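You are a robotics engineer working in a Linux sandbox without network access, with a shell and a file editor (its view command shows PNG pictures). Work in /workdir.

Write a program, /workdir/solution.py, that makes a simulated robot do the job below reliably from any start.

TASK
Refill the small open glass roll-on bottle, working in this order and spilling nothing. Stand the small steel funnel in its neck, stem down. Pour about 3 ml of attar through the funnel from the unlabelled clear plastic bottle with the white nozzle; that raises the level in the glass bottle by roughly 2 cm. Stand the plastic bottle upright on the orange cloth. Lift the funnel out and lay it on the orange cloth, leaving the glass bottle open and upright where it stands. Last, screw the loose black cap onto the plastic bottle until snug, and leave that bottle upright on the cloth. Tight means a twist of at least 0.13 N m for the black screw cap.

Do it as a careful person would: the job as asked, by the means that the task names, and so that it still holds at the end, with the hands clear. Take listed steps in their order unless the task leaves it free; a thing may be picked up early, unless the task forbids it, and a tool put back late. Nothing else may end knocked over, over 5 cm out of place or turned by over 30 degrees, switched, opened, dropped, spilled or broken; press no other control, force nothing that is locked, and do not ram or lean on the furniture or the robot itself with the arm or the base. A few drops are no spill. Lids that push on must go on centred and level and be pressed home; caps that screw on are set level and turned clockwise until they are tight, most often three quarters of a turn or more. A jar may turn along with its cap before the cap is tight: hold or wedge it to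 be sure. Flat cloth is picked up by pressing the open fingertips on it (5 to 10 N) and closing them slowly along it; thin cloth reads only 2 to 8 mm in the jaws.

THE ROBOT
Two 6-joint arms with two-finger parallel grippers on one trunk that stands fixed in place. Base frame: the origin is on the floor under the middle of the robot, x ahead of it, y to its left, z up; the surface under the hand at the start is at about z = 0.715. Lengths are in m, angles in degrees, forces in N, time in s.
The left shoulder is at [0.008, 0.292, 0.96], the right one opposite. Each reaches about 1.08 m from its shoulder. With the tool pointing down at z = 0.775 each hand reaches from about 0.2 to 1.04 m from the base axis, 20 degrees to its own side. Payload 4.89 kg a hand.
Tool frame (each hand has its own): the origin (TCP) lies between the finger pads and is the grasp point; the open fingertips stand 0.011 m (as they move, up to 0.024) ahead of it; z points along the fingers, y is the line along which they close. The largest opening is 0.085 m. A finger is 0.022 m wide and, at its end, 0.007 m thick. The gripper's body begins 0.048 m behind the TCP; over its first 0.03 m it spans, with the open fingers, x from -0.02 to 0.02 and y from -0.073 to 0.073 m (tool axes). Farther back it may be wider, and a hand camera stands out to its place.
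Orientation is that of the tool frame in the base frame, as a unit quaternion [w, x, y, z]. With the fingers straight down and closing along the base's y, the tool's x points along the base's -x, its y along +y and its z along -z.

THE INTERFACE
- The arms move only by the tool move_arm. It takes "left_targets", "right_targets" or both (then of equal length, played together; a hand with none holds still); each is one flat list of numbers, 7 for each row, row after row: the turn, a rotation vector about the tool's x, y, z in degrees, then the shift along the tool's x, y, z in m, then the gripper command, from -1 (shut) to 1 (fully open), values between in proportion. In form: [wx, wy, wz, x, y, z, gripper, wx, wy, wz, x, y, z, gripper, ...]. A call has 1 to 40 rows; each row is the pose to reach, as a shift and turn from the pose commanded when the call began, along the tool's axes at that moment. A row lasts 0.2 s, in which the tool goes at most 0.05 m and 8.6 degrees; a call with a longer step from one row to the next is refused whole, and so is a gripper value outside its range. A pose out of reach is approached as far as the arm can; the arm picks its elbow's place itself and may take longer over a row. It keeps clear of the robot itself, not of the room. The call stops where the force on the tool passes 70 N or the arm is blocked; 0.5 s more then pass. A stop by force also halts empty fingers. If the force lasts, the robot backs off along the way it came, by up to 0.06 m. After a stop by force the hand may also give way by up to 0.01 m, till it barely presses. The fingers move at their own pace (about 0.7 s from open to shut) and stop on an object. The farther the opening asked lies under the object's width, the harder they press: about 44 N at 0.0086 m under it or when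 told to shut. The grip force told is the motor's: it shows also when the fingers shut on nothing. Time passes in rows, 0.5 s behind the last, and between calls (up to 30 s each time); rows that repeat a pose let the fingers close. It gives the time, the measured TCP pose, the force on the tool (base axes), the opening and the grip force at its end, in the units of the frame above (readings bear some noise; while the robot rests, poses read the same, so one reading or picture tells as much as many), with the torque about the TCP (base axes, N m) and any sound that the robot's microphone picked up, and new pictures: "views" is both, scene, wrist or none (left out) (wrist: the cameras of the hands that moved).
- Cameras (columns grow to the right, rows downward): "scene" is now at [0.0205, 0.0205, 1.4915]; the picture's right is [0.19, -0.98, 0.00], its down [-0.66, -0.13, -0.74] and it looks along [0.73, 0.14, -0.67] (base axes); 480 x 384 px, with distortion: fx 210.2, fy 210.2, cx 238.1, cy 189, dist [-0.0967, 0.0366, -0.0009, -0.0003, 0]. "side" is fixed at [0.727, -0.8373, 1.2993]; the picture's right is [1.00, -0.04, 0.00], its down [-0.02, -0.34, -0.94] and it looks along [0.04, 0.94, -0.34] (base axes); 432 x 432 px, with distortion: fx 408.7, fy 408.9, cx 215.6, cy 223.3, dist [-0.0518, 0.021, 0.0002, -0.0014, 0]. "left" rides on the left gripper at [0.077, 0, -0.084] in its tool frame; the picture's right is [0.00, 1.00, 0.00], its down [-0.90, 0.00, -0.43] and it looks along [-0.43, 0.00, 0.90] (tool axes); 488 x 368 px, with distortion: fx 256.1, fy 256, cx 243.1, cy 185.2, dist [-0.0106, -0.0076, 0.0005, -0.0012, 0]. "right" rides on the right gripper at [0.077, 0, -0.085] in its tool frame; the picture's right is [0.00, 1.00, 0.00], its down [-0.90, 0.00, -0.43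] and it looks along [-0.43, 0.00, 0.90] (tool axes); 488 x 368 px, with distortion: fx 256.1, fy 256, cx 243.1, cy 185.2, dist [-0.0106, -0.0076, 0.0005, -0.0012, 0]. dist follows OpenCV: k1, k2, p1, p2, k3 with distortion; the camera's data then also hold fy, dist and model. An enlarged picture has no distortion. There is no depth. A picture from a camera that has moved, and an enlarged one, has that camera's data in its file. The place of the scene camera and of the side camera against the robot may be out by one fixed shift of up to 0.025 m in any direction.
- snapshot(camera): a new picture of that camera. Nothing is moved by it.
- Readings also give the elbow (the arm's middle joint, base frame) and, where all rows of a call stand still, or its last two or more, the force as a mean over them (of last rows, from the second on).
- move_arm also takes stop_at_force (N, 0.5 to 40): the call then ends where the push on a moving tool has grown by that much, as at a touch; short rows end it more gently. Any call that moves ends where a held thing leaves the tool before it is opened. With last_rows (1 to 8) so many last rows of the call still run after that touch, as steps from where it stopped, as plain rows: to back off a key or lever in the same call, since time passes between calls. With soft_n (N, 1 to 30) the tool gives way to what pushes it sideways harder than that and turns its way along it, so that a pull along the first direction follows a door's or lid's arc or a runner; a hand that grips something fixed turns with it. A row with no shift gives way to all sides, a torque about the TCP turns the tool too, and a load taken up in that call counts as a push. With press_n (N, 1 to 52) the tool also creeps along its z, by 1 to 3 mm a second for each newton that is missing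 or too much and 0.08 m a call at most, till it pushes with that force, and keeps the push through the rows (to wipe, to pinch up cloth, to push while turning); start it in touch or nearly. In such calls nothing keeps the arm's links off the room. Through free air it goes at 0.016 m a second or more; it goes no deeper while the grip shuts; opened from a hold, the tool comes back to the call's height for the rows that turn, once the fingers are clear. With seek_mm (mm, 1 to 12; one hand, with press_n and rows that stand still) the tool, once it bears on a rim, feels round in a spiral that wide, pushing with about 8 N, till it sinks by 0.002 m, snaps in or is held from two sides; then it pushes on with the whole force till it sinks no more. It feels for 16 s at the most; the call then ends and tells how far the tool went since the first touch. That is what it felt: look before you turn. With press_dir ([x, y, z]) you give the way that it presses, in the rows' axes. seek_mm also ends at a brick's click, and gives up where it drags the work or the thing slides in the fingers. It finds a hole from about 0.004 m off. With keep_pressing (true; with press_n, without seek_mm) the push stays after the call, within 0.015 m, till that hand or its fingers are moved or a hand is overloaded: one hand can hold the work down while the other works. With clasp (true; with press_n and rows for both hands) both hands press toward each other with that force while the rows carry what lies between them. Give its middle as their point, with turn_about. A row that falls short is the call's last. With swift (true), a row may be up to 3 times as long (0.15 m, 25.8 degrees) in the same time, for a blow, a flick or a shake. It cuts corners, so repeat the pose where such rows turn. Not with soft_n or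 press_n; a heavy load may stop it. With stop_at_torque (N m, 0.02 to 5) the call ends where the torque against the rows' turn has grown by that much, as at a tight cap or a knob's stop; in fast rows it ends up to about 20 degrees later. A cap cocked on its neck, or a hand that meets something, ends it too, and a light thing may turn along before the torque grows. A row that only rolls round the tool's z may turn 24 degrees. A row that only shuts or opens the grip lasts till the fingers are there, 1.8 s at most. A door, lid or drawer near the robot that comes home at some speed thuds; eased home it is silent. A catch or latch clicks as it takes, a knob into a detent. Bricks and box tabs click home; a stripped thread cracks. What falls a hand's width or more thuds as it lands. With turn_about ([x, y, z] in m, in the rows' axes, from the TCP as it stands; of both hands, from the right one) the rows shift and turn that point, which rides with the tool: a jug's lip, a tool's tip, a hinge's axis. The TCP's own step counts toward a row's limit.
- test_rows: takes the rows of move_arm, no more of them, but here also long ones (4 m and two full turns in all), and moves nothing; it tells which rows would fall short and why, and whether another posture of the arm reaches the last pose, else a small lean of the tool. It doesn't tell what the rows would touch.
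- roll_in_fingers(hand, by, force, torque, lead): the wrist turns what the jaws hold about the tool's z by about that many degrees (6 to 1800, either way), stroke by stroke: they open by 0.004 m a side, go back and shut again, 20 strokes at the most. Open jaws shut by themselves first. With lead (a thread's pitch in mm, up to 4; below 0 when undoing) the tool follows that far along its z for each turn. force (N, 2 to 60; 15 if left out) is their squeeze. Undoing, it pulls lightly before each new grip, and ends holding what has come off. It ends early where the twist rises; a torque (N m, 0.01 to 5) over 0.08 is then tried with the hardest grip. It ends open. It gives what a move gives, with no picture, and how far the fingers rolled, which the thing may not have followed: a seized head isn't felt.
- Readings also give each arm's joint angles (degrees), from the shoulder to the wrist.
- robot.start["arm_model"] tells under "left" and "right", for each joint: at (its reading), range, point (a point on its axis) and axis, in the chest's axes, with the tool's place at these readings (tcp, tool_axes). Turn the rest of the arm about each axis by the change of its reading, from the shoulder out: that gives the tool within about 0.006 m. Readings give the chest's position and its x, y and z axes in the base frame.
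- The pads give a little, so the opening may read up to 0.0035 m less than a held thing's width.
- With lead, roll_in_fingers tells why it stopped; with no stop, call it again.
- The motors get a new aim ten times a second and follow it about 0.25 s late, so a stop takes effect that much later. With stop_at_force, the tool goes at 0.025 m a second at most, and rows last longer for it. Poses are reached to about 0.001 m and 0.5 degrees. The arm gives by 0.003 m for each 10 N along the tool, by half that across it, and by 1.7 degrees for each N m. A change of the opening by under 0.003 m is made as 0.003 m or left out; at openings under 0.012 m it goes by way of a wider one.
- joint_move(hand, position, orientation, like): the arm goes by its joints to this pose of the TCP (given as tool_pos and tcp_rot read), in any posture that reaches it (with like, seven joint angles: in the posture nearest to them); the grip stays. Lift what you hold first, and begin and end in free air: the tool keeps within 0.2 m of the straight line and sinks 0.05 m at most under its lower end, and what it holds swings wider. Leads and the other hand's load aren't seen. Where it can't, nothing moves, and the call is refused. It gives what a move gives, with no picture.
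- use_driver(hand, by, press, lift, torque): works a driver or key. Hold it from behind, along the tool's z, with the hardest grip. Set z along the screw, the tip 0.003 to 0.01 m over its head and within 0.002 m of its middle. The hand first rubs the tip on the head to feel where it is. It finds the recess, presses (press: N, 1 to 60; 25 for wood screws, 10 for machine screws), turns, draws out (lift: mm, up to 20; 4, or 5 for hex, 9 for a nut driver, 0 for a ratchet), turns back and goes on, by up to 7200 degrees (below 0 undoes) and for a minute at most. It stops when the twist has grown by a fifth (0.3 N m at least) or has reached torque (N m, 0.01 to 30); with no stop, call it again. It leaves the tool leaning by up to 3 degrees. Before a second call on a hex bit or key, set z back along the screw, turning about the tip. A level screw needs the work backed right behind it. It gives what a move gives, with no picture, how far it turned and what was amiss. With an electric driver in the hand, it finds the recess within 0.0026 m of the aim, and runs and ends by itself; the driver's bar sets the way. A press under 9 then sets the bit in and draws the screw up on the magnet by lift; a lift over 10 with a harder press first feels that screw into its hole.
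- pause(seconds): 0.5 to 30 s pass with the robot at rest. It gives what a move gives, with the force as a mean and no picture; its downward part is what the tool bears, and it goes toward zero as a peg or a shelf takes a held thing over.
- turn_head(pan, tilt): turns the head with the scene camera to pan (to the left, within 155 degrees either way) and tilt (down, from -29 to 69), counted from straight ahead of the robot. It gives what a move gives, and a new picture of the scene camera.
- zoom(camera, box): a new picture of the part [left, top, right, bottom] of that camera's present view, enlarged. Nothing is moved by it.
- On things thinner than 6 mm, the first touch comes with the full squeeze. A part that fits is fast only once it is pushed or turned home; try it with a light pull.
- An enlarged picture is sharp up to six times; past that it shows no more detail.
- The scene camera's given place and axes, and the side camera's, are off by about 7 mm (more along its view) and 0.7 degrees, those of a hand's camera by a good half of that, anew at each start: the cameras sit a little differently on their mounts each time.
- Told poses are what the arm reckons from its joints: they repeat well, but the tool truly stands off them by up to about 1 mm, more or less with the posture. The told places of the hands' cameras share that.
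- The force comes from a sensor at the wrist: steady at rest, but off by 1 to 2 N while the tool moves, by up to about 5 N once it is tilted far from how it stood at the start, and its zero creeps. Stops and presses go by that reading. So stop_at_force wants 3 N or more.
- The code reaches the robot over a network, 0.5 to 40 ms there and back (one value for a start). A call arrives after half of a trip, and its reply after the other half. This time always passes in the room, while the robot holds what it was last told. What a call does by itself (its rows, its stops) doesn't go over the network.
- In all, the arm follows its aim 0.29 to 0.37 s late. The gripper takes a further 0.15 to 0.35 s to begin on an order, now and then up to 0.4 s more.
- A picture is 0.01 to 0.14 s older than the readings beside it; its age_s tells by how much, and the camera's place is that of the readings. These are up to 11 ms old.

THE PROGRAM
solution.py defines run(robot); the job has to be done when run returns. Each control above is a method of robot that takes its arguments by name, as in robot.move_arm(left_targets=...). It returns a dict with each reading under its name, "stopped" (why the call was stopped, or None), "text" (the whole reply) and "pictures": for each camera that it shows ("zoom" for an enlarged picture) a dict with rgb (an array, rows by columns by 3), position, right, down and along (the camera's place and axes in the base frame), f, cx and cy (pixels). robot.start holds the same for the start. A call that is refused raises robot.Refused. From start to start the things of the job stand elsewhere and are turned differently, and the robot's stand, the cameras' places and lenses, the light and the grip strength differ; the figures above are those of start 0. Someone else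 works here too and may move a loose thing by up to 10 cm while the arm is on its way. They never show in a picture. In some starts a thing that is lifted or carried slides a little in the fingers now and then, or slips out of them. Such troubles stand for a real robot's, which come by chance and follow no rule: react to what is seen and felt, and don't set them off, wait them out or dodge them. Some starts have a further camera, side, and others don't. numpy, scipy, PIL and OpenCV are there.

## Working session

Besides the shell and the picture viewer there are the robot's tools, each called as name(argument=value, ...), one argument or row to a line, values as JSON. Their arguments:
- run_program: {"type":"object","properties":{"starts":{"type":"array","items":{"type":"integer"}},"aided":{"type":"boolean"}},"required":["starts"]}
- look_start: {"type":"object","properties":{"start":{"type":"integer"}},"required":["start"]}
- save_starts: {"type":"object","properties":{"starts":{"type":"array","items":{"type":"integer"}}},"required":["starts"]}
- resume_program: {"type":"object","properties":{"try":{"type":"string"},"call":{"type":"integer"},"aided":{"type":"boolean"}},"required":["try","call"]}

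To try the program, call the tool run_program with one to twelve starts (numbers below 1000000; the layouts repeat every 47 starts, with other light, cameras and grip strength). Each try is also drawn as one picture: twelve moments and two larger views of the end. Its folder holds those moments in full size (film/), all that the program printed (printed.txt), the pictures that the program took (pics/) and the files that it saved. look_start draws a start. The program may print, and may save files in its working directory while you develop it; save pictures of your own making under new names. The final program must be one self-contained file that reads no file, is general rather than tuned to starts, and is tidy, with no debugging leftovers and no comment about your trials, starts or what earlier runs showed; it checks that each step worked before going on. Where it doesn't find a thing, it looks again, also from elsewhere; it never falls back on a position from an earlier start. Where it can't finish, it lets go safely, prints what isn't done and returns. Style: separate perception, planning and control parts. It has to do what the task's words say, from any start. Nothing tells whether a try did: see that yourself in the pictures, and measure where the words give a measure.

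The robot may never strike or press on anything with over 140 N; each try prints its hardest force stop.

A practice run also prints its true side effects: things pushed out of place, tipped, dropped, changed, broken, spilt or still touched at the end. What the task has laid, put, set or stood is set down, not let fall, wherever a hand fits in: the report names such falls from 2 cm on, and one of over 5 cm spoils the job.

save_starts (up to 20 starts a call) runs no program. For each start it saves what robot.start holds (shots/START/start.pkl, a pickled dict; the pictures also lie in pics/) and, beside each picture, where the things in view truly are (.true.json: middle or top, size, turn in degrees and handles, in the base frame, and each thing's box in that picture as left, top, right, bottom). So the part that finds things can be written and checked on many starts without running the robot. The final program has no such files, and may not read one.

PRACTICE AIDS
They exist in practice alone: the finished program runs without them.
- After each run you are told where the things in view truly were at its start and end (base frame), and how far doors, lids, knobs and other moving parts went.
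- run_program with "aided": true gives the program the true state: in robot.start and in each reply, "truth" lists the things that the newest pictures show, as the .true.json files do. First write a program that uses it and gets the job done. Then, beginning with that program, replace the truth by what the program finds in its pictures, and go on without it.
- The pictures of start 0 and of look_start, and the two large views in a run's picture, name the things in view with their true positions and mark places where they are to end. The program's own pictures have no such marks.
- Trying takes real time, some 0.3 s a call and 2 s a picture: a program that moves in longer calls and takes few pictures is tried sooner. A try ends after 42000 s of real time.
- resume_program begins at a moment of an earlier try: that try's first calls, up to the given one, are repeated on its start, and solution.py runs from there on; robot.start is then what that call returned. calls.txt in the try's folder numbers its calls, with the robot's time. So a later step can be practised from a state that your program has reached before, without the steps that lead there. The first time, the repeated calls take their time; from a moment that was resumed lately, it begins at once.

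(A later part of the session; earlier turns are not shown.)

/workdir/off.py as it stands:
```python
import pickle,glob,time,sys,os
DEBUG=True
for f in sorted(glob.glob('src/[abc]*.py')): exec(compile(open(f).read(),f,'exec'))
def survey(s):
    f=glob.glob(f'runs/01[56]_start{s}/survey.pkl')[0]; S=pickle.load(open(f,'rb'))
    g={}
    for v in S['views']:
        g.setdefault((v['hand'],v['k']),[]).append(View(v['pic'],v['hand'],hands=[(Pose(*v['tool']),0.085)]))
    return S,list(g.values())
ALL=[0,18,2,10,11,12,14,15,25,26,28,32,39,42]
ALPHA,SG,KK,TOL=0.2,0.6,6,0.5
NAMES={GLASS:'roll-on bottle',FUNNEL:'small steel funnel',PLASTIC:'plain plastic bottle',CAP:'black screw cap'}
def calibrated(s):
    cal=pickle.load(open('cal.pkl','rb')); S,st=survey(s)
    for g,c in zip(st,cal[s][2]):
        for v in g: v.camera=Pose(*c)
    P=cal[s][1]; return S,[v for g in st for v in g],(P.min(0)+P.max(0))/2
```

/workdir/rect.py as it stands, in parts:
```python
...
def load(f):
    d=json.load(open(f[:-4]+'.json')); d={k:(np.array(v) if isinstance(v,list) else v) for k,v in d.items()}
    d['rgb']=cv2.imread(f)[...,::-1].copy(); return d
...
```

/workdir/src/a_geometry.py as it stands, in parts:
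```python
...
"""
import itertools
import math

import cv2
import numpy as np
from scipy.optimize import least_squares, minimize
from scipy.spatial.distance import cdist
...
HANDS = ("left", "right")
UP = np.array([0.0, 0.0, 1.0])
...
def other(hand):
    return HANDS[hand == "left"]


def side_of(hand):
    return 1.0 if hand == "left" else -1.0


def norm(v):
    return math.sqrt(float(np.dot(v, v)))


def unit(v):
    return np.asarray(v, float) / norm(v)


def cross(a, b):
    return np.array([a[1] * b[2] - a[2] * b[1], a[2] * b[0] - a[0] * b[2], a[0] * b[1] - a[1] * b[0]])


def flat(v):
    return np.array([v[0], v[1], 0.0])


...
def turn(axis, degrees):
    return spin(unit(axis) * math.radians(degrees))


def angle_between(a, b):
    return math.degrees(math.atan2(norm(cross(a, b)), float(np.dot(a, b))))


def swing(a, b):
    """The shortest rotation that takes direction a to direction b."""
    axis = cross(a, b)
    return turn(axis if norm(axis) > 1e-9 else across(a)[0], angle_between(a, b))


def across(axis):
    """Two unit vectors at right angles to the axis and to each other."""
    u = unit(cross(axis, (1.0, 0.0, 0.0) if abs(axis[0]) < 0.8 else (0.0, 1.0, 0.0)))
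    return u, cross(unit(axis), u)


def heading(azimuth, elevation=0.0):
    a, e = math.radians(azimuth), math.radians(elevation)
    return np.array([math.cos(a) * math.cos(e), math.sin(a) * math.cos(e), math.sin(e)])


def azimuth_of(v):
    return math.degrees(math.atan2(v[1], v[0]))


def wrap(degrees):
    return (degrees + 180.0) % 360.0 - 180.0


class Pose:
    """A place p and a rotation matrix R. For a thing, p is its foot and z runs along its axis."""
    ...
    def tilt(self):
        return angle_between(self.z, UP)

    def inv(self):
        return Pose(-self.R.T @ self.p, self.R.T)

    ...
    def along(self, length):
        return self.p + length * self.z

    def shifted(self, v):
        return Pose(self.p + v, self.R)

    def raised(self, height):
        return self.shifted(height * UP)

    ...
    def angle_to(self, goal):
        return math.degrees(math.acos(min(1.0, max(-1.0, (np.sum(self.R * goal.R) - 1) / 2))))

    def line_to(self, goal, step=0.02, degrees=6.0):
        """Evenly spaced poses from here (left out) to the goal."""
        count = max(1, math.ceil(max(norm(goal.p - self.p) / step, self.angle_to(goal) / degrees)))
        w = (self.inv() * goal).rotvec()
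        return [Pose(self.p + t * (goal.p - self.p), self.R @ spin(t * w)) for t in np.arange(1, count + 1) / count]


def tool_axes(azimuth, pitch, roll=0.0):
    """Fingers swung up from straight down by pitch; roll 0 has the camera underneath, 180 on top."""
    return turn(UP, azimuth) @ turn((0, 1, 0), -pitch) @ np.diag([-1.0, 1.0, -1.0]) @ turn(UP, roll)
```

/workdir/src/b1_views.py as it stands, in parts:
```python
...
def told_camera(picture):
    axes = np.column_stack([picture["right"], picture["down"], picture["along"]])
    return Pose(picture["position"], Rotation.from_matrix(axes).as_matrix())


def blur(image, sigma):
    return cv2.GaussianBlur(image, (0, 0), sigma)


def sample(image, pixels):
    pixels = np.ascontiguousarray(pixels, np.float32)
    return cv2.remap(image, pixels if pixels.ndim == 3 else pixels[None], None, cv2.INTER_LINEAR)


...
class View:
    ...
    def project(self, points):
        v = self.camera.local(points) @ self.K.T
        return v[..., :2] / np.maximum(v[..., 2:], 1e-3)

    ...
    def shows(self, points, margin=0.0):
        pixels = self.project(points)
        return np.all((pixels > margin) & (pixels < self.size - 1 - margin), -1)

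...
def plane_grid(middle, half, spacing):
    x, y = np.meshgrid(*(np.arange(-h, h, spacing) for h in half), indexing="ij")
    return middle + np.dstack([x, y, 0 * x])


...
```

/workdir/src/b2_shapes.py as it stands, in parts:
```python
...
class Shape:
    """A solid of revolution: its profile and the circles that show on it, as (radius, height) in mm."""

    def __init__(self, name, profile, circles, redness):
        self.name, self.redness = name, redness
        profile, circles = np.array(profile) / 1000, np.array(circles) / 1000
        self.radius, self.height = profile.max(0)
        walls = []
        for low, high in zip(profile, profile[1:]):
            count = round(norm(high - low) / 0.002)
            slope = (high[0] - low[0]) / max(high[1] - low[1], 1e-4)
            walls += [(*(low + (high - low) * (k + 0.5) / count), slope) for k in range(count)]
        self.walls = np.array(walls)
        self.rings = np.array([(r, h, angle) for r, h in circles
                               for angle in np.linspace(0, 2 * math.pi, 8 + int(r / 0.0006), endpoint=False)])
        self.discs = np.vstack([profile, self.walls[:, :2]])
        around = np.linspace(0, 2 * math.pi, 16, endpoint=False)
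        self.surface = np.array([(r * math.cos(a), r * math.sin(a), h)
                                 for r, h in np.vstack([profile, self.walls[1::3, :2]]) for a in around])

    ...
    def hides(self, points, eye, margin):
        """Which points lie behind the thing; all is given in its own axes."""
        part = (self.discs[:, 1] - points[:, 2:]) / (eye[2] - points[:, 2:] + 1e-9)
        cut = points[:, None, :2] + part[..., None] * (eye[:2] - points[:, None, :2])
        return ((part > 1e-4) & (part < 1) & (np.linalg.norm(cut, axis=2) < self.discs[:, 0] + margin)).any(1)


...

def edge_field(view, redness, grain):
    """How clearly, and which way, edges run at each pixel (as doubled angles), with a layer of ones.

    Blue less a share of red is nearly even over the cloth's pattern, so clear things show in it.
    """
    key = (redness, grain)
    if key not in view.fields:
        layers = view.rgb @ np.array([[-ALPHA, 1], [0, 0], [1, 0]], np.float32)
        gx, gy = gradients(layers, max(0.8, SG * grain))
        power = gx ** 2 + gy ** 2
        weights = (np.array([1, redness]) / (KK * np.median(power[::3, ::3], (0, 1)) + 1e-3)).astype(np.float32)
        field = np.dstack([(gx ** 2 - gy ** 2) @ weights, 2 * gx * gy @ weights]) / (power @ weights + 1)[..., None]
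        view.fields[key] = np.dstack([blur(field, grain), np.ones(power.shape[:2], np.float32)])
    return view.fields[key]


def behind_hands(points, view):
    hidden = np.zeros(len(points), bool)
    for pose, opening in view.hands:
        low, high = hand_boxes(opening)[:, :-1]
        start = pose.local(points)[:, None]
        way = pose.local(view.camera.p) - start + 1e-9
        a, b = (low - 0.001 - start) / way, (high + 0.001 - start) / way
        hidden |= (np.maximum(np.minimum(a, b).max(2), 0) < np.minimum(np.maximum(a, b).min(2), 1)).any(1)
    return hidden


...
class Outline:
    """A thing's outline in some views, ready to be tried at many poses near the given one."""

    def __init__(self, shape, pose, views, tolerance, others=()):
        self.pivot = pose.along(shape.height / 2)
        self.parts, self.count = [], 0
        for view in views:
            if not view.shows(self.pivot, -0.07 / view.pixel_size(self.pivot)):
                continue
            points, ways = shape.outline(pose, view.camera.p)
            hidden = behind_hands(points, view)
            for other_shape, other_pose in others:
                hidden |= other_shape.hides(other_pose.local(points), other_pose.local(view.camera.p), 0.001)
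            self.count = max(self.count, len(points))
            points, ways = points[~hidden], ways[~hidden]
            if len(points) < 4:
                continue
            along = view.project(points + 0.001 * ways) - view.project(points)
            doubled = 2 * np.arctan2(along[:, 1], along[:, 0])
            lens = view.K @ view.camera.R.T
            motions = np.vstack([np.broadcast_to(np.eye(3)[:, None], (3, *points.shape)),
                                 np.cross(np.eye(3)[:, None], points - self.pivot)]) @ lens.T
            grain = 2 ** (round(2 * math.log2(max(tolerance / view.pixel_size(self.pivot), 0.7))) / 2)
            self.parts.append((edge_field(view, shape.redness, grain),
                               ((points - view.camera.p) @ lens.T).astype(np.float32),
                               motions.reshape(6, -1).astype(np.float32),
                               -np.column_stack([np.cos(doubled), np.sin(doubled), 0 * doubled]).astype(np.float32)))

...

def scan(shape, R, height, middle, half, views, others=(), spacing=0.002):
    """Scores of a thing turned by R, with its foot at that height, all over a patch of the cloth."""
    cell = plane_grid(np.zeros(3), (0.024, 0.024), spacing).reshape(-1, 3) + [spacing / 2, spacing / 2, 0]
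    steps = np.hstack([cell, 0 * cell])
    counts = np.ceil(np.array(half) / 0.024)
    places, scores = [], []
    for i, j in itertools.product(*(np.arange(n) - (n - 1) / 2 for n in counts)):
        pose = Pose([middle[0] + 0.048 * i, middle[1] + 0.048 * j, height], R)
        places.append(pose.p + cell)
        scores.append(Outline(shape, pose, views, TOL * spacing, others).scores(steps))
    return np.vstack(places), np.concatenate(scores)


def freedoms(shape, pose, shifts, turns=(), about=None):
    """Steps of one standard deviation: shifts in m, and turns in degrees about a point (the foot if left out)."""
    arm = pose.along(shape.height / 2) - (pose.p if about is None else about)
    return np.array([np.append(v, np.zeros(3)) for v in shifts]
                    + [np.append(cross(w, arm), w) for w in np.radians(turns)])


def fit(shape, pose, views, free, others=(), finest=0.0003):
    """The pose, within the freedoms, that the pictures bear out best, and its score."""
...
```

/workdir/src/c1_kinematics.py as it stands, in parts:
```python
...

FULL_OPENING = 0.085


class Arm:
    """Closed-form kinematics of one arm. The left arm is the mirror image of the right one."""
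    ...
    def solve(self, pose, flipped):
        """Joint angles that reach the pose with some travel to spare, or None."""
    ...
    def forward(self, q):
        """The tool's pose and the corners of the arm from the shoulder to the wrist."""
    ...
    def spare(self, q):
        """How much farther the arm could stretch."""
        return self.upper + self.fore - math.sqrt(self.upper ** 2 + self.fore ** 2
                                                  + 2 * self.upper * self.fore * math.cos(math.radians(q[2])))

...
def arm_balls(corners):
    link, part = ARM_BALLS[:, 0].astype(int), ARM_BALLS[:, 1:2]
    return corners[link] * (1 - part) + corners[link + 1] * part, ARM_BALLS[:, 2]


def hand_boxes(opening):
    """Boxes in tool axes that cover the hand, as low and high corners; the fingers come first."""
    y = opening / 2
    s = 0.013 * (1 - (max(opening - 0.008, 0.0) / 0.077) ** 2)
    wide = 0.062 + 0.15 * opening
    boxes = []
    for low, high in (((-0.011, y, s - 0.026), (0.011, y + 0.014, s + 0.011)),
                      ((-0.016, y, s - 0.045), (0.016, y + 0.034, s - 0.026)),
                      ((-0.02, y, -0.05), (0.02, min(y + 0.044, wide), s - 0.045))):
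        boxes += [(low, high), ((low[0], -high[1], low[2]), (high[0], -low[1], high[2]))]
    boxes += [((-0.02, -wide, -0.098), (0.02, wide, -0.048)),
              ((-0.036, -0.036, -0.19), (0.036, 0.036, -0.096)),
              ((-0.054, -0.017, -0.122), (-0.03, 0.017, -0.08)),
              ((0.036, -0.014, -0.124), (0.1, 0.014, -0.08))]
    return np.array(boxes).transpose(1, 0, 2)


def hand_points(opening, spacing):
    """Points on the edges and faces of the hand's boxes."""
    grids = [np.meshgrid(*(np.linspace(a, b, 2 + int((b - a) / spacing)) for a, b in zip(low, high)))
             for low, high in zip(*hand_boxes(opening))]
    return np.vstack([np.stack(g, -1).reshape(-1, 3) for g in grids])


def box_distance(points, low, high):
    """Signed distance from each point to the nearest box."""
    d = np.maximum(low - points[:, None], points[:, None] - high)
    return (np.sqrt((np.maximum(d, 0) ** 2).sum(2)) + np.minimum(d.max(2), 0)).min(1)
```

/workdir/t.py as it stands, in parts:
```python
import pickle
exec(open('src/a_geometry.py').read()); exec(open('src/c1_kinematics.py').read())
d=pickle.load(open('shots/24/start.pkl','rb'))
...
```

```bash
cd /workdir && python - <<'E'
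s=open('src/b2_shapes.py').read()
s=s.replace('-ALPHA','-0.2').replace('SG * grain','0.6 * grain').replace('KK *','6 *').replace('TOL * spacing','spacing / 2')
s=s.replace('''def behind_hands(points, view):
    hidden = np.zeros(len(points), bool)
    for pose, opening in view.hands:
        low, high = hand_boxes(opening)[:, :-1]
        start = pose.local(points)[:, None]
        way = pose.local(view.camera.p) - start + 1e-9
        a, b = (low - 0.001 - start) / way, (high + 0.001 - start) / way
        hidden |= (np.maximum(np.minimum(a, b).max(2), 0) < np.minimum(np.maximum(a, b).min(2), 1)).any(1)
    return hidden
''','''def out_of_sight(points, eye, hands, things):
    """Which points the hands (pose and opening) or the things (shape to pose) hide from the eye."""
    hidden = np.zeros(len(points), bool)
    for pose, opening in hands:
        start, end = pose.local(points)[:, None], pose.local(eye)
        low, high = hand_boxes(opening)[:, :-1] if norm(end) < 0.125 else hand_boxes(opening)
        a, b = (low - start) / (end - start + 1e-9), (high - start) / (end - start + 1e-9)
        hidden |= (np.maximum(np.minimum(a, b).max(2), 0) < np.minimum(np.maximum(a, b).min(2), 1)).any(1)
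    for shape, pose in things.items():
        if not np.all(np.linalg.norm(np.cross(unit(pose.p - eye), points - eye), axis=1) > 0.2):
            hidden |= shape.hides(pose.local(points), pose.local(eye), 0.001)
    return hidden


def without(things, *shapes):
    return {shape: pose for shape, pose in things.items() if shape not in shapes}
''')
s=s.replace('''            hidden = behind_hands(points, view)
            for other_shape, other_pose in others:
                hidden |= other_shape.hides(other_pose.local(points), other_pose.local(view.camera.p), 0.001)
''','''            hidden = out_of_sight(points, view.camera.p, view.hands, without(things, shape))
''').replace('''        if not np.all(np.linalg.norm(np.cross(unit(pose.p - eye), points - eye), axis=1) > 0.2):
            hidden |= shape.hides''','''        hidden |= shape.hides''')
s=s.replace('others=()','things').replace('others','things')
a=s.index('def scan('); b=s.index('def freedoms')
s=s[:a]+s[b:]
s=s.replace('''    def __init__(self, name, profile, circles, redness):
        self.name, self.redness = name, redness
''','''    def __init__(self, name, profile, circles, redness, sure, rests):
        """Redness weighs edges in the red layer; a score of sure tells the thing; it can rest at these tilts."""
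        self.name, self.redness, self.sure, self.rests = name, redness, sure, rests
''')
a=s.index('GLASS = '); b=s.index('def edge_field')
s=s[:a]+'''    def rested(self, R, place):
        """The pose, turned by R, with its middle over the place and its lowest point on it."""
        lowest = (self.surface @ R[2]).min()
        return Pose(place - flat(R[:, 2]) * self.height / 2 - lowest * UP, R)


GLASS = Shape("glass bottle", [(8.8, 0), (8.8, 51), (6.6, 55), (6.6, 66)],
              [(8.6, 0), (6.6, 66), (5.2, 66)], 0.1, 0.19, ())
FUNNEL = Shape("funnel", [(3.5, 0), (3.5, 16), (19.5, 39), (19.5, 40)],
               [(19.5, 40), (19.4, 39.9)], 0.5, 0.27, (68, 180))
PLASTIC = Shape("plastic bottle",
                [(22.7, 0), (22.7, 70), (11.5, 76), (11.5, 78), (10, 79), (10, 94), (3.5, 94), (2.7, 103)],
                [(22.5, 0), (11.5, 77), (10, 94)], 0.2, 0.18, (90,))
CAP = Shape("cap", [(13, 0), (13, 26)], [(13, 0), (13, 26)], 1.0, 0.36, (90,))


'''+s[b:]
s+='''

def leaning(azimuth, tilt):
    return turn(UP, azimuth) @ turn((0, 1, 0), tilt)


def fit_resting(shape, pose, views, things, shift, tilt):
    """Fit a thing that rests on the cloth, and may be off by about that shift and tilt."""
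    turns = [tilt * v for v in across(pose.z)]
    if 45 < pose.tilt < 135:
        turns = [(0, 0, 3 * tilt), tilt * unit(cross(pose.z, UP))]
    return fit(shape, pose, views, freedoms(shape, pose, np.diag([shift, shift, 0.001]), turns), things)


def fit_held(shape, pose, tool, views, things, loose=1.0):
    """Fit a thing in the fingers, where it can slide and swing between the pads."""
    x, y, z = tool.R.T
    free = freedoms(shape, pose, [0.003 * x, 0.0012 * y, 0.003 * z], [4 * y, 1.5 * cross(y, pose.z)], tool.p)
    return fit(shape, pose, views, loose * free, things)


def find(shape, places, views, things, tilts):
    """The best pose of a thing that rests near one of the places with one of the tilts, and its score."""
    cell = plane_grid(np.array([0.001, 0.001, 0.0]), (0.024, 0.024), 0.002).reshape(-1, 3)
    turns = [leaning(azimuth, tilt) for tilt in tilts for azimuth in (range(0, 360, 15) if 0 < tilt < 180 else [0])]
    peaks = []
    for place, R in itertools.product(places, turns):
        pose = shape.rested(R, place)
        scores = Outline(shape, pose, views, 0.001, things).scores(np.hstack([cell, 0 * cell]))
        peaks.append((scores.max(), pose.shifted(cell[scores.argmax()])))
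    peaks.sort(key=lambda peak: -peak[0])
    return max((fit_resting(shape, pose, views, things, 0.002, 2.0) for _, pose in peaks[:3]),
               key=lambda found: found[1], default=(None, 0.0))


def register(view, shape, pose, things):
    """Shift the camera so that the top of a thing shows exactly where it is taken to be."""
    top = pose.along(shape.height)
    ray = unit(top - view.camera.p)
    free = freedoms(shape, pose, [0.0015 * v for v in across(ray)], [0.5 * ray], top)
    seen, score = fit(shape, pose, [view], free, things)
    if score > 0.6 * shape.sure:
        view.camera = view.camera.shifted(top - seen.along(shape.height))


def pale_spots(views, middle, half):
    """Places just over the cloth that nearly all views show paler than cloth: something lies there."""
    grid = plane_grid(middle + 0.006 * UP, half, 0.004)
    votes, seen = np.zeros((2, *grid.shape[:2]))
    for view in views:
        if view.orange.any():
            pale = blur(view.rgb[..., 2] - 0.2 * view.rgb[..., 0], 1.5) / np.median(view.rgb[view.orange, 0])
            votes += sample((pale > np.median(pale[view.orange]) + 0.15).astype(np.float32), view.project(grid))
            seen += view.shows(grid)
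    return grid[votes > 0.85 * np.maximum(seen, 2)]


def surface_profile(view, glass):
    """How grey a level disc inside the glass bottle looks at each height; the attar's surface is grey."""
    disc = np.array([(x, y, 0) for x, y in itertools.product(np.linspace(-1, 1, 9), repeat=2) if x * x + y * y < 1.1])
    points = (glass.p + LEVELS[:, None] * glass.z)[:, None] + 0.006 * disc
    red, _, blue = cv2.split(sample(blur(view.rgb, 1.0), view.project(points)))
    return ((blue + 10) / (red + 10)).mean(1)


LEVELS = np.arange(0.0, 0.05, 0.00025)


def attar_level(view, glass, low, high):
    """The height of the attar's surface between two bounds, and how clearly it stands out."""
    profile = surface_profile(view, glass)
    sight = unit(view.camera.p - glass.along(0.02))
    width = 0.0015 + 0.011 * sight[2] / norm(flat(sight))
    peak = profile - np.maximum(np.interp(LEVELS + width, LEVELS, profile), np.interp(LEVELS - width, LEVELS, profile))
    best = np.argmax(np.where((LEVELS >= low) & (LEVELS <= high), peak, -1))
    return LEVELS[best], peak[best]
'''
open('src/b2_shapes.py','w').write(s)
s=open('src/c1_kinematics.py').read()
s=s.replace('def hand_boxes','@functools.lru_cache(64)\ndef hand_boxes').replace('''def hand_points(opening, spacing):
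    """Points on the edges and faces of the hand's boxes."""
    grids = [np.meshgrid(*(np.linspace(a, b, 2 + int((b - a) / spacing))''','''@functools.lru_cache(64)
def hand_points(opening):
    """Points all over the hand's boxes."""
    grids = [np.meshgrid(*(np.linspace(a, b, 2 + int((b - a) / 0.022))''').replace('0.985','0.975')
s+='''

class Limb(namedtuple("Limb", "hand arm seat flipped opening load")):
    """An arm as it is set: its camera's seat, the wrist's side, the opening and points on what it holds."""

    def at(self, pose):
        q = self.arm.solve(pose, self.flipped)
        return None if q is None else Posture(self, q)

    def through(self, poses):
        """Postures along the poses, or None if the arm cannot pass through them smoothly."""
        postures = []
        for pose in poses:
            posture = self.at(pose)
            if posture is None or (postures and np.abs(posture.q - postures[-1].q).max() > 100):
                return None
            postures.append(posture)
        return postures

    def opened(self, opening):
        return self._replace(opening=opening, load=NO_POINTS)


class Posture:
    """A limb at some joint angles, as balls round the arm and boxes round the hand."""

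    def __init__(self, limb, q):
        self.limb, self.q = limb, q
        self.pose, corners = limb.arm.forward(q)
        self.centres, self.radii = arm_balls(corners)
        self.hull, self.load = self.pose.at(hand_points(limb.opening)), self.pose.at(limb.load)

    def distance(self, points, radii=0.0):
        """The gap to some points or balls, exact up to some centimetres."""
        gap = ((cdist(points, self.centres) - self.radii).min(1) - radii).min(initial=0.1)
        local = self.pose.local(points)
        near = np.linalg.norm(local + 0.08 * UP, axis=1) < 0.16 + radii
        gaps = box_distance(local[near], *hand_boxes(self.limb.opening))
        gap = min(gap, (gaps - (radii[near] if np.ndim(radii) else radii)).min(initial=0.1))
        return min(gap, (cdist(points, self.load).min(1, initial=0.2) - radii).min(initial=0.1))

    def gap_to(self, rival):
        return min(min(a.distance(np.vstack([b.hull, b.load])), a.distance(b.centres, b.radii))
                   for a, b in ((self, rival), (rival, self)))

    def strain(self):
        """A cost, in mm of clearance, for a nearly stretched arm and for a wrist near its limits."""
        return (250 * max(0.0, 0.04 - self.limb.arm.spare(self.q)) + 0.03 * abs(abs(self.q[4]) - 90)
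                + 0.1 * max(0.0, abs(abs(self.q[4]) - 90) - 50) + 0.02 * max(0.0, abs(self.q[5]) - 100))
'''
s=s.replace('FULL_OPENING = 0.085\n','FULL_OPENING = 0.085\nNO_POINTS = np.zeros((0, 3))\n')
open('src/c1_kinematics.py','w').write(s)
s=open('src/a_geometry.py').read()
s=s.replace('import itertools\nimport math\n','import functools\nimport itertools\nimport math\nfrom collections import namedtuple\n').replace('least_squares, minimize','least_squares')
open('src/a_geometry.py','w').write(s)
E
cat > src/c2_planner.py <<'E'


# ======================================================================================
# Planning: grasps, places, lookouts and routes
# ======================================================================================

# How each thing is held: its width, the opening asked, how far out on the pads its axis lies,
# and the heights, pitches and rolls to choose from, the best first.
Grip = namedtuple("Grip", "width squeeze depth heights pitches rolls")
GRIPS = {FUNNEL: Grip(0.040, 0.034, 0.011, (0.039,), (45, 35, 55, 25, 68), (0, 180)),
         PLASTIC: Grip(0.045, 0.038, 0.007, (0.045, 0.058), (80, 72, 88), (180,)),
         CAP: Grip(0.026, 0.018, 0.012, (0.018,), (15, 25, 5, 35), (0, 180))}
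PLAY = 0.022
SPINS = range(0, 360, 15)
LEAST_CLEARANCE = 0.004
FUNNEL_SEAT = 0.049
CAP_SEAT = 0.084

# A move to a pose, the pose from which the open hand comes or to which it leaves, and the merit in mm of clearance.
Move = namedtuple("Move", "merit limb pose away")
Pour = namedtuple("Pour", "merit azimuth way postures")
Capping = namedtuple("Capping", "merit holder swing")


def best(options):
    return max((option for option in options if option), key=lambda option: option.merit, default=None)


def park_pose(hand, flipped):
    if flipped:
        return Pose([0.7, 0.36 * side_of(hand), 1.14], tool_axes(-15 * side_of(hand), 80, 180))
    return Pose([0.56, 0.36 * side_of(hand), 1.18], tool_axes(0, 10))


def looking(limb, eye, target, roll):
    """The tool's pose that has the camera at the eye and the target in the picture, clear of the fingers."""
    ray = unit(target - eye)
    right = unit(cross(UP, ray))
    R = turn(ray, roll) @ turn(right, -15) @ np.column_stack([right, cross(ray, right), ray])
    return Pose(eye, R) * limb.seat.inv()


def pouring_pose(in_hand, mouth, azimuth, way, tilt):
    """The tool's pose as the bottle is rolled over, one way or the other, with its nozzle coming over the mouth."""
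    ahead = in_hand.R[2]
    upright = turn(UP, azimuth - azimuth_of(ahead))
    R = turn(heading(azimuth), way * tilt) @ upright
    back, above = np.interp(tilt, (0, 75), (0.075, 0)), np.interp(tilt, (0, 75, 90, 105), (0.055, 0.045, 0.021, 0.014))
    tip = mouth + above * UP + (back + 0.002) * way * heading(azimuth + 90)
    return Pose(tip - PLASTIC.height * R[:, 2], R) * in_hand.inv()


class Planner:
    """Plans in a scene: the cloth's flat top, the things that rest there, and points on small things lying about."""

    def __init__(self, middle, half, things, litter):
        self.middle, self.half, self.things, self.litter = middle, half, things, litter
        self.obstacles = np.vstack([litter] + [pose.at(shape.surface) for shape, pose in things.items()])

    def supposing(self, things):
        return Planner(self.middle, self.half, things, self.litter)

    def headroom(self, points):
        """Height over the cloth; beyond its ends, taller things may stand on the table."""
        beyond = (np.abs(points[:, 1] - self.middle[1]) > self.half[1] + 0.12) & (points[:, 0] > self.middle[0] - 0.2)
        return points[:, 2] - self.middle[2] - 0.1 * beyond

    def clearance(self, postures, rivals=(), enough=-1.0):
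        """The least gap to the things, the cloth and the other arm; it gives up once that is under enough."""
        gap = 0.1
        for posture in postures:
            low = min(self.headroom(posture.hull).min(), (self.headroom(posture.centres) - posture.radii).min(),
                      self.headroom(posture.load).min(initial=0.1))
            gap = min(gap, 3 * low, posture.distance(self.obstacles), *(posture.gap_to(rival) for rival in rivals))
            if gap < enough:
                break
        return gap

    def merit(self, postures, rivals=()):
        gap = self.clearance(postures, rivals, LEAST_CLEARANCE) if postures else 0.0
        if gap < LEAST_CLEARANCE:
            return None
        return 1000 * min(gap, 0.016) - max(posture.strain() for posture in postures)

    def move(self, limb, pose, bonus=0.0, rivals=()):
        """How the open hand best comes to a pose, or leaves it."""
        postures = limb.through([pose, pose.raised(0.025)])
        there = self.merit(postures, rivals)
        options = []
        for rise in (0.5, 1.5, 0.0) if there is not None else ():
            away = pose.shifted(0.07 * unit(rise * UP - pose.z))
            merit = self.merit(limb.through(pose.line_to(away, 0.025)), rivals)
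            if merit is not None:
                options.append(Move(min(merit, there) + bonus, limb, pose, away))
                if merit >= there:
                    break
        return best(options)

    def grasps(self, shape, limbs):
        """All grasps of a thing, the best first, each with a label for its kind."""
        grip, thing = GRIPS[shape], self.things[shape]
        thing = Pose(thing.p, leaning(azimuth_of(thing.z) if thing.tilt > 20 else 0, 0) if False else thing.R)
        around = self.supposing(without(self.things, shape))
        options = []
        for limb, flipped, height, pitch, roll in itertools.product(limbs, (False, True), *grip[3:]):
            bonus = -(grip.pitches.index(pitch) + grip.heights.index(height) + 2 * grip.rolls.index(roll)
                      + 3 * (flipped != limb.flipped) + 3 * flipped)
            for azimuth in SPINS:
                R = tool_axes(azimuth, pitch, roll)
                move = around.move(limb.opened(grip.width + PLAY)._replace(flipped=flipped),
                                   thing * Pose(height * UP - grip.depth * R[:, 2], R), bonus)
                if move:
                    options.append(((limb.hand, flipped, height, pitch, roll), move))
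        return sorted(options, key=lambda option: -option[1].merit)

    def grasp(self, shape, limbs, sequel):
        """The best grasp, with an eye on what sequel(planner, limb, in_hand) plans for the thing once it is held."""
        after, chosen, tried = self.supposing(without(self.things, shape)), None, set()
        for kind, move in self.grasps(shape, limbs):
            if chosen and move.merit + 16 <= chosen.merit:
                break
            if kind not in tried:
                tried.add(kind)
                plan = sequel(after, move.limb, move.pose.inv() * self.things[shape])
                chosen = best([chosen, plan and move._replace(merit=move.merit + plan.merit)])
        return chosen

    def spots(self, count):
        """Places well inside the cloth with room round them, the best first, each with a bonus."""
        grid = plane_grid(self.middle, np.array(self.half) - (0.055, 0.08), 0.01).reshape(-1, 3)
        room = cdist(grid[:, :2], self.obstacles[:, :2]).min(1, initial=0.2)
        bonus = 150 * (np.minimum(room, 0.075) - 0.075) - 25 * np.linalg.norm(grid - self.middle, axis=1)
        spots = []
        for k in np.argsort(-bonus):
            if room[k] > 0.036 and len(spots) < count and all(norm(grid[k] - spot) > 0.035 for spot, _ in spots):
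                spots.append((grid[k], bonus[k]))
        return spots

    def setting(self, limb, in_hand, target, bonus=0.0):
        """The best way to bring a held thing to the target, turned any way about its own axis."""
        return best(self.move(limb, target * Pose(np.zeros(3), turn(UP, azimuth)) * in_hand.inv(), bonus)
                    for azimuth in SPINS)

    def seating(self, limb, in_hand):
        glass = self.things[GLASS]
        return self.setting(limb, in_hand, Pose(glass.along(FUNNEL_SEAT), glass.R))

    def standings(self, limb, in_hand):
        """Ways to stand a held thing on the cloth, the best first."""
        moves = [self.setting(limb, in_hand, Pose(spot), bonus) for spot, bonus in self.spots(14)]
        return sorted(filter(None, moves), key=lambda move: -move.merit)

    def layings(self, limb, in_hand, count=14):
        """Ways to lay the held funnel on its side, or nearly so, with the fingers beside it; the best first."""
        level = turn(UP, 90 - azimuth_of(in_hand.R[1]))
        moves = [best(self.move(limb, FUNNEL.rested(leaning(azimuth, way * tilt) @ level, spot) * in_hand.inv(),
                                bonus + 0.3 * (tilt - 68))
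                      for azimuth in range(0, 360, 20) for way in (1, -1) for tilt in (68, 60, 52))
                 for spot, bonus in self.spots(count)]
        return sorted(filter(None, moves), key=lambda move: -move.merit)

    def pours(self, limb, in_hand):
        """Ways to pour into the funnel, the best first; the bottle had best lie on its own arm's side."""
        mouth, options = self.things[FUNNEL].along(FUNNEL.height), []
        for azimuth, way in itertools.product(range(-90, 91, 10), (1, -1)):
            postures = limb.opened(GRIPS[PLASTIC].width).through(
                pouring_pose(in_hand, mouth, azimuth, way, tilt) for tilt in (0, 25, 50, 75, 90, 105, 120, 135))
            merit = self.merit(postures)
            if merit is not None:
                options.append(Pour(merit + 2 * (way * side_of(limb.hand) - 1), azimuth, way, postures))
        return sorted(options, key=lambda option: -option.merit)

    def capping(self, limb, in_hand, holders):
        """A grasp that holds the bottle, and the widest clockwise swing of the cap's hand that stays clear of it."""
        bottle = self.things[PLASTIC]
        free = self.supposing(without(self.things, PLASTIC))
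        poses = [bottle * Pose(CAP_SEAT * UP, turn(UP, -azimuth)) * in_hand.inv() for azimuth in SPINS]
        postures = [limb.through([pose, pose.raised(0.035)]) for pose in poses]
        postures = [pair if free.merit(pair) is not None else None for pair in postures]
        options = []
        for holder in holders:
            rival = [holder.limb.opened(GRIPS[PLASTIC].width).at(holder.pose)]
            merits = [free.merit(pair, rival) for pair in postures]
            for first, count in itertools.product(range(len(poses)), (3, 4, 5, 6, 7)):
                run = [(first + k) % len(poses) for k in range(count)]
                if all(merits[k] is not None for k in run) and np.ptp([postures[k][0].q[5] for k in run]) < 200:
                    merit = min(holder.merit, *(merits[k] for k in run)) + 1.5 * (count - 7)
                    options.append(Capping(merit, holder, [poses[k] for k in run]))
        return best(options)

    def holders(self, limb):
        return [move for _, move in self.supposing(without(self.things, CAP)).grasps(PLASTIC, [limb])[:12]]

    def cap_grasp(self, limbs):
        holders = {other(limb.hand): self.holders(limb) for limb in limbs}
        return self.grasp(CAP, limbs, lambda planner, limb, in_hand: planner.capping(limb, in_hand, holders[limb.hand]))

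    def lookout(self, limb, points, rivals, things, elevations, apart_from=None):
        """A pose from which the camera sees the points past the things and the other hand in all its postures."""
        target, options = points.mean(0), []
        for azimuth, elevation, distance, roll in itertools.product(
                range(-120, 121, 15), elevations, (0.2, 0.25, 0.32), (0, 180, 90, -90)):
            eye = target - distance * heading(azimuth, -elevation)
            posture = limb.at(looking(limb, eye, target, roll))
            if posture:
                apart = 90 if apart_from is None else abs(wrap(azimuth - apart_from))
                merit = (-posture.strain() - 30 * distance - 2 * elevations.index(elevation)
                         - 0.003 * (apart - 90) ** 2 - 2 * (abs(roll) == 90))
                options.append((merit, eye, posture))
        chosen = None
        for merit, eye, posture in sorted(options, key=lambda option: -option[0]):
            if chosen and merit <= chosen.merit:
                break
            if self.clearance([posture], rivals, 0.02) >= 0.02:
                hands = [(p.pose, p.limb.opening) for p in [posture, *rivals[-3:]]]
                hidden = out_of_sight(points, eye, hands, things).mean()
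                chosen = best([chosen, Move(merit - 40 * hidden, limb, posture.pose, None)])
        return chosen

    def route(self, start, goal, rivals):
        """Poses from a posture to a goal: as direct as can be, else over and back from what is in the way."""
        limb, end = start.limb, start.limb.at(goal)
        if end is None or self.clearance([end], rivals) < 0.001:
            return None
        needed = min(0.015, self.clearance([start, end], rivals) - 0.0015)
        outward = unit(flat(start.pose.p + goal.p - 2 * limb.arm.base))
        detours = itertools.product((0, 0.03, 0.07, 0.12, 0.2), (0, 0.03, 0.07, 0.12, 0.2), (0.0, 0.7))
        for first, last, back in sorted(detours, key=sum):
            a, b = start.pose.shifted(first * (UP - back * outward)), goal.shifted(last * (UP - back * outward))
            rise = limb.through(start.pose.line_to(a, 0.015)) if first else [start]
            fall = limb.through([b] + b.line_to(goal, 0.015))
            if rise and fall:
                postures = rise + sweep(rise[-1], fall[0]) + fall[1:]
                if self.clearance(postures, rivals, needed) >= needed:
                    return [posture.pose for posture in postures]
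        return None


def sweep(start, end):
    """Postures from one to another as the joints turn evenly, easing in and out."""
    def between(parts):
        return [Posture(start.limb, start.q + part * (end.q - start.q)) for part in parts]

    rough = [posture.pose for posture in between(np.linspace(0, 1, 9))]
    pace = max(max(norm(a.p - b.p) / 0.03, a.angle_to(b) / 6.5) for a, b in zip(rough, rough[1:]))
    count = math.ceil(8 * pace * math.pi / 2) + 1
    return between((1 - np.cos(np.arange(1, count + 1) * math.pi / count)) / 2)
E
python - <<'E'
s=open('/workdir/src/c2_planner.py').read()
s=s.replace('''        thing = Pose(thing.p, leaning(azimuth_of(thing.z) if thing.tilt > 20 else 0, 0) if False else thing.R)
''','')
open('/workdir/src/c2_planner.py','w').write(s)
E
cat > t6.py <<'E'
exec(open('off.py').read())
import json
def layout(s):
    th={}
    for f in glob.glob(f'shots/{s}/pics/*.true.json'):
        for t in json.load(open(f))['things']: th.setdefault(t['name'],t)
    C=np.array(th['orange cloth']['top']); things={}
    for sh in (GLASS,FUNNEL,PLASTIC): things[sh]=Pose([*th[NAMES[sh]]['centre'][:2],0.845])
    if s==18: things[FUNNEL]=FUNNEL.rested(leaning(-95,68),things[FUNNEL].p)
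    things[CAP]=Pose(C+[-0.032,0.051,0])
    d=pickle.load(open(f'shots/{s}/start.pkl','rb')); limbs=[]
    for h in HANDS:
        q=d[h+'_tcp_rot']; T=Pose(d[h+'_tool_pos'],Rotation.from_quat([*q[1:],q[0]]).as_matrix())
        limbs.append(Limb(h,Arm(d,h),T.inv()*told_camera(d['pictures'][h]),False,0.085,NO_POINTS))
    return Planner(C+[-0.004,0.008,0],(0.125,0.195),things,C+np.array([[0.02+x,-0.006+y,z] for x in(-.006,.006) for y in (-.006,.006) for z in (.006,.014)])),limbs
def d(m):
    if not m: return 'NONE'
    z=m.pose.z; return '%s%s az%d p%d r%d m%.0f'%(m.limb.hand[0],'F' if m.limb.flipped else '',azimuth_of(z),angle_between(z,-UP),180*(m.pose.R[2,0]>0),m.merit)
if __name__=='__main__':
  for s in eval(sys.argv[1]):
    P,limbs=layout(s); t=time.time(); o=[]
    g=P.grasp(FUNNEL,limbs,Planner.seating); o.append('F '+d(g))
    P=P.supposing({**P.things,FUNNEL:P.things[GLASS].raised(FUNNEL_SEAT)})
    g=P.grasp(PLASTIC,limbs,lambda p,l,i:best(p.pours(l,i))); o.append('P '+d(g))
    ih=g.pose.inv()*P.things[PLASTIC]; Q=P.supposing(without(P.things,PLASTIC)); pr=Q.pours(g.limb,ih)[0]; o.append('pour az%d w%d'%(pr.azimuth,pr.way))
    limbs=[g.limb if l.hand==g.limb.hand else l for l in limbs]; H=[l for l in limbs if l.hand!=g.limb.hand][0]
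    lk=Q.lookout(H,Q.things[GLASS].at(GLASS.surface[GLASS.surface[:,2]<0.04]),pr.postures,without(Q.things,GLASS),(22,30,15)); o.append('look '+d(lk))
    t1=time.time(); opts=[]
    for m in Q.standings(g.limb,ih)[:3]:
        R=Q.supposing({**Q.things,PLASTIC:m.pose*ih}); c=R.cap_grasp(limbs)
        f=R.grasp(FUNNEL,limbs,lambda p,l,i:best(p.layings(l,i,3))); opts.append((m,c,f))
        if c and f: break
    o.append('stand %s %s cap %s out %s'%(((m.pose*ih).p-P.middle)[:2].round(2),d(m),d(c),d(f)))
    print(s,' | '.join(o),'%.0fs %.0fs'%(t1-t,time.time()-t1),flush=True)
E
python t6.py "(0,18,28,32)"
```

```text
0 F r az14 p25 r0 m29 | P lF az-14 p88 r180 m9 | pour az-20 w1 | look r az74 p57 r0 m-8 | stand [0.  0.1] lF az-14 p88 r180 m10 cap l az14 p35 r0 m-1 out r az14 p45 r0 m26 1s 4s
18 F r az85 p23 r180 m31 | P rF az29 p80 r180 m14 | pour az20 w-1 | look l az-89 p57 r0 m-8 | stand [-0.07 -0.03] rF az14 p80 r180 m13 cap l az-75 p14 r180 m17 out l az-30 p45 r0 m28 1s 2s
28 F r az0 p55 r0 m27 | P lF az0 p80 r180 m18 | pour az-20 w1 | look r az60 p57 r0 m-9 | stand [-0.04 -0.11] lF az0 p80 r180 m9 cap NONE out l az-14 p35 r0 m24 1s 5s
32 F r az0 p45 r0 m32 | P lF az-45 p80 r180 m17 | pour az-40 w1 | look r az59 p57 r0 m-7 | stand [0.04 0.1 ] lF az-30 p80 r180 m5 cap NONE out r az14 p45 r0 m29 1s 4s
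```

```bash
cd /workdir && cat > t7.py <<'E'
exec(open('t6.py').read().split("if __name__")[0])
P,limbs=layout(28)
for x in (0.82,0.87,0.92,0.97,1.02):
  row=[]
  for y in (-0.1,0.0,0.1):
    Q=P.supposing({PLASTIC:Pose([x,y,0.845])}); Q.obstacles=Q.obstacles[len(Q.litter):]; Q.litter=NO_POINTS
    o=[]
    for k in (0,1):
        H=Q.holders(limbs[k]); res=[]
        for pitch in (5,15,25,35):
            R=tool_axes(0,pitch,0); ih=Pose(0.018*UP-0.012*R[:,2],R).inv()
            c=Q.capping(limbs[1-k].opened(0.048),ih,H)
            if c: res.append((c.merit,pitch,c))
        if res:
            m,p,c=max(res,key=lambda r:r[0]); o.append('%s(az%d m%.0f) p%d %d..%d m%.0f'%(HANDS[k][0],azimuth_of(c.holder.pose.z),c.holder.merit,p,azimuth_of(c.swing[0].z),azimuth_of(c.swing[-1].z),m))
        else: o.append('-')
    print(x,y,' | '.join(o))
E
python t7.py
```

```text
0.82 -0.1 l(az-105 m11) p5 120..30 m11 | r(az45 m9) p35 -59..-105 m3
0.82 0.0 l(az-105 m11) p25 105..14 m11 | r(az105 m11) p25 -14..-105 m11
0.82 0.1 l(az-105 m12) p35 90..14 m10 | r(az90 m11) p5 -45..-135 m11
0.87 -0.1 l(az-90 m11) p35 105..30 m9 | r(az45 m9) p35 -59..-90 m0
0.87 0.0 l(az-45 m9) p35 90..59 m3 | r(az45 m9) p35 -59..-90 m3
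0.87 0.1 l(az-90 m11) p35 75..30 m6 | r(az14 m10) p5 45..-29 m8
0.92 -0.1 l(az-45 m6) p35 90..30 m3 | -
0.92 0.0 - | -
0.92 0.1 l(az-75 m11) p35 59..30 m-4 | r(az45 m6) p35 -29..-90 m3
0.97 -0.1 l(az-30 m2) p35 75..45 m-4 | -
0.97 0.0 l(az-45 m6) p35 59..30 m-1 | r(az45 m6) p35 -29..-59 m-1
0.97 0.1 - | r(az29 m2) p35 -45..-75 m-4
1.02 -0.1 - | -
1.02 0.0 - | -
1.02 0.1 - | -
```

```bash
cd /workdir && cat > t7.py <<'E'
exec(open('t6.py').read().split("if __name__")[0])
def gap(A,oa,B,ob): return min(box_distance(A.local(B.at(hand_points(ob))),*hand_boxes(oa)).min(),box_distance(B.local(A.at(hand_points(oa))),*hand_boxes(ob)).min())
print('rel az      ',*['%3d'%a for a in range(0,181,15)])
for hp,hh,hd,hr in ((80,.045,.007,180),(80,.043,.014,180),(84,.048,.014,180),(88,.056,.014,180),(65,.058,.014,0)):
    R=tool_axes(0,hp,hr); A=Pose(hh*UP-hd*R[:,2],R); print('holder',hp,hh,hd,hr,'floor %.3f'%A.at(hand_points(0.045))[:,2].min())
    for p,r in ((5,0),(15,0),(25,0),(35,0),(15,180),(30,180)):
        o=[]
        for az in range(0,181,15):
            R=tool_axes(az,p,r); B=Pose(0.102*UP-0.012*R[:,2],R); o.append(gap(A,0.045,B,0.048)*1000)
        print('  cap %2d %3d'%(p,r),*['%3d'%v for v in o])
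E
python t7.py
```

```text
rel az         0  15  30  45  60  75  90 105 120 135 150 165 180
holder 80 0.045 0.007 180 floor 0.007
  cap  5   0  19  19  22  13  -1  -2   0   0   6  22  24  28  30
  cap 15   0   1   1  15   2  -5  -2   0   1  15  23  25  29  32
  cap 25   0 -13  -2   3  -7 -10  -4   0   6  19  23  25  29  33
  cap 35   0 -13  -4  -9 -12 -12  -4   1  15  18  21  24  27  32
  cap 15 180  16  16  15   2  -5  -2   0   1  15  23  25  29  32
  cap 30 180  -8  -6  -3  -8  -8  -4   0  11  18  22  24  28  33
holder 80 0.043 0.014 180 floor 0.006
  cap  5   0  21  21  27  18   3   2   6   6  11  25  28  31  34
  cap 15   0   0   3  21   7  -1   0   6   8  19  27  29  32  35
  cap 25   0 -13   0   9  -4  -4   0   6  11  23  26  28  33  36
  cap 35   0 -13  -4  -4  -8 -11   0   7  19  22  24  27  32  34
  cap 15 180  18  18  21   7  -1   0   6   8  19  27  29  32  35
  cap 30 180  -6  -6   2  -6  -5   0   7  15  23  25  28  33  35
holder 84 0.048 0.014 180 floor 0.004
  cap  5   0  24  24  25  23  10  10  14  13  17  24  27  28  32
  cap 15   0   3   5  23  12   5   7  14  15  23  24  27  30  32
  cap 25   0 -10   0  15   0   2   7  14  18  22  23  26  30  31
  cap 35   0 -13  -2   1  -4  -4   7  15  21  21  22  25  28  29
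  cap 15 180  20  20  23  12   5   7  14  15  23  24  27  30  32
  cap 30 180  -3  -3   8   0  -1   7  14  21  21  22  26  29  30
holder 88 0.056 0.014 180 floor 0.005
  cap  5   0  25  21  19  19  17  17  21  19  19  20  21  23  25
  cap 15   0   4   5  18  17  12  14  21  18  17  19  22  23  24
  cap 25   0 -11   0  17   6   6  14  21  17  16  18  22  22  22
  cap 35   0 -13  -4   5   0   2  14  21  17  15  16  21  21  21
  cap 15 180  22  21  18  17  12  14  21  18  17  19  22  23  24
  cap 30 180  -2  -3  13   2   2  14  21  17  16  17  21  22  22
holder 65 0.058 0.014 0 floor 0.007
  cap  5   0  12   7   3   3  -2  -3   0   0   3   3   4   8  12
  cap 15   0   5   5   2   0  -8  -4  -1   3   1   3   5   9  13
  cap 25   0 -13 -13   2  -6  -8  -6   0   3   0   3   5  11  15
  cap 35   0 -35 -18  -2  -8  -7  -6   1   3   0   1   6  11  17
  cap 15 180  13   6   2   0  -8  -4  -1   3   1   3   5   9  13
  cap 30 180  -5  -6  -1  -7 -10  -7   0   3   0   2   6  11  16
```

```bash
cd /workdir && python - <<'E'
s=open('src/c2_planner.py').read()
a=s.index('# How each thing is held'); b=s.index('PLAY =')
s=s[:a]+'''# How a thing is held: its width, the opening asked, how far out on the pads its axis lies,
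# and the heights, pitches and rolls to choose from, the best first.
Grip = namedtuple("Grip", "shape width squeeze depth heights pitches rolls")
FUNNEL_GRIP = Grip(FUNNEL, 0.040, 0.034, 0.011, (0.039,), (45, 35, 55, 25, 68), (0, 180))
POURING_GRIP = Grip(PLASTIC, 0.045, 0.038, 0.007, (0.046, 0.058), (80, 72, 88), (180,))
STEADYING_GRIP = Grip(PLASTIC, 0.045, 0.037, 0.013, (0.058,), (88, 80), (180,))
CAP_GRIP = Grip(CAP, 0.026, 0.018, 0.012, (0.018,), (15, 25, 5, 35), (0, 180))
'''+s[b:]
s=s.replace('''    def grasps(self, shape, limbs):''','''    def grasps(self, grip, limbs):''').replace('''        grip, thing = GRIPS[shape], self.things[shape]
        around = self.supposing(without(self.things, shape))
''','''        thing, around = self.things[grip.shape], self.supposing(without(self.things, grip.shape))
''').replace('*grip[3:]','*grip[4:]').replace('def grasp(self, shape, limbs','def grasp(self, grip, limbs').replace('self.supposing(without(self.things, shape)), None, set()','self.supposing(without(self.things, grip.shape)), None, set()').replace('self.grasps(shape, limbs)','self.grasps(grip, limbs)').replace('move.pose.inv() * self.things[shape]','move.pose.inv() * self.things[grip.shape]')
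s=s.replace('limb.opened(GRIPS[PLASTIC].width).through','limb.opened(POURING_GRIP.width).through').replace('holder.limb.opened(GRIPS[PLASTIC].width)','holder.limb.opened(STEADYING_GRIP.width)').replace('.grasps(PLASTIC, [limb])[:12]','.grasps(STEADYING_GRIP, [limb])[:10]').replace('self.grasp(CAP, limbs','self.grasp(CAP_GRIP, limbs')
open('src/c2_planner.py','w').write(s)
s=open('t6.py').read().replace('grasp(FUNNEL,','grasp(FUNNEL_GRIP,').replace('grasp(PLASTIC,','grasp(POURING_GRIP,')
open('t6.py','w').write(s)
E
cat > t7.py <<'E'
exec(open('t6.py').read().split("if __name__")[0])
P,limbs=layout(28)
for x in (0.82,0.87,0.92,0.97,1.02):
  row=[]
  for y in (-0.1,0.0,0.1):
    Q=P.supposing({PLASTIC:Pose([x,y,0.845])}); Q.obstacles=Q.obstacles[len(Q.litter):]; Q.litter=NO_POINTS
    o=[]
    for k in (0,1):
        H=Q.holders(limbs[k]._replace(flipped=True)); res=[]
        for pitch in (5,15,25,35):
            R=tool_axes(0,pitch,0); ih=Pose(0.018*UP-0.012*R[:,2],R).inv()
            c=Q.capping(limbs[1-k].opened(0.048),ih,H)
            if c: res.append((c.merit,pitch,c))
        if res:
            m,p,c=max(res,key=lambda r:r[0]); o.append('%s(az%d m%.0f) p%d %d..%d m%.0f'%(HANDS[k][0],azimuth_of(c.holder.pose.z),c.holder.merit,p,azimuth_of(c.swing[0].z),azimuth_of(c.swing[-1].z),m))
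        else: o.append('-')
    print(x,y,' | '.join(o))
E
python t7.py
```

```text
0.82 -0.1 l(az-30 m13) p5 0..-90 m13 | r(az45 m12) p35 -29..-90 m9
0.82 0.0 l(az-14 m13) p5 75..-14 m13 | r(az14 m13) p5 14..-75 m13
0.82 0.1 l(az-45 m12) p35 90..30 m9 | r(az29 m13) p5 0..-90 m13
0.87 -0.1 l(az-30 m13) p5 59..-29 m12 | r(az29 m12) p35 -45..-75 m6
0.87 0.0 l(az-45 m12) p15 75..-14 m10 | r(az45 m12) p15 14..-75 m9
0.87 0.1 l(az-45 m12) p35 75..30 m7 | r(az29 m13) p5 30..-59 m12
0.92 -0.1 l(az-45 m12) p15 59..-14 m8 | -
0.92 0.0 l(az-59 m11) p35 75..14 m8 | r(az29 m12) p35 -45..-75 m6
0.92 0.1 l(az-45 m12) p35 59..30 m3 | r(az45 m12) p15 14..-59 m8
0.97 -0.1 l(az-30 m10) p35 75..45 m1 | -
0.97 0.0 l(az-45 m12) p35 59..30 m1 | r(az45 m12) p35 -29..-59 m1
0.97 0.1 - | r(az29 m10) p35 -45..-75 m1
1.02 -0.1 - | -
1.02 0.0 - | -
1.02 0.1 - | -
```

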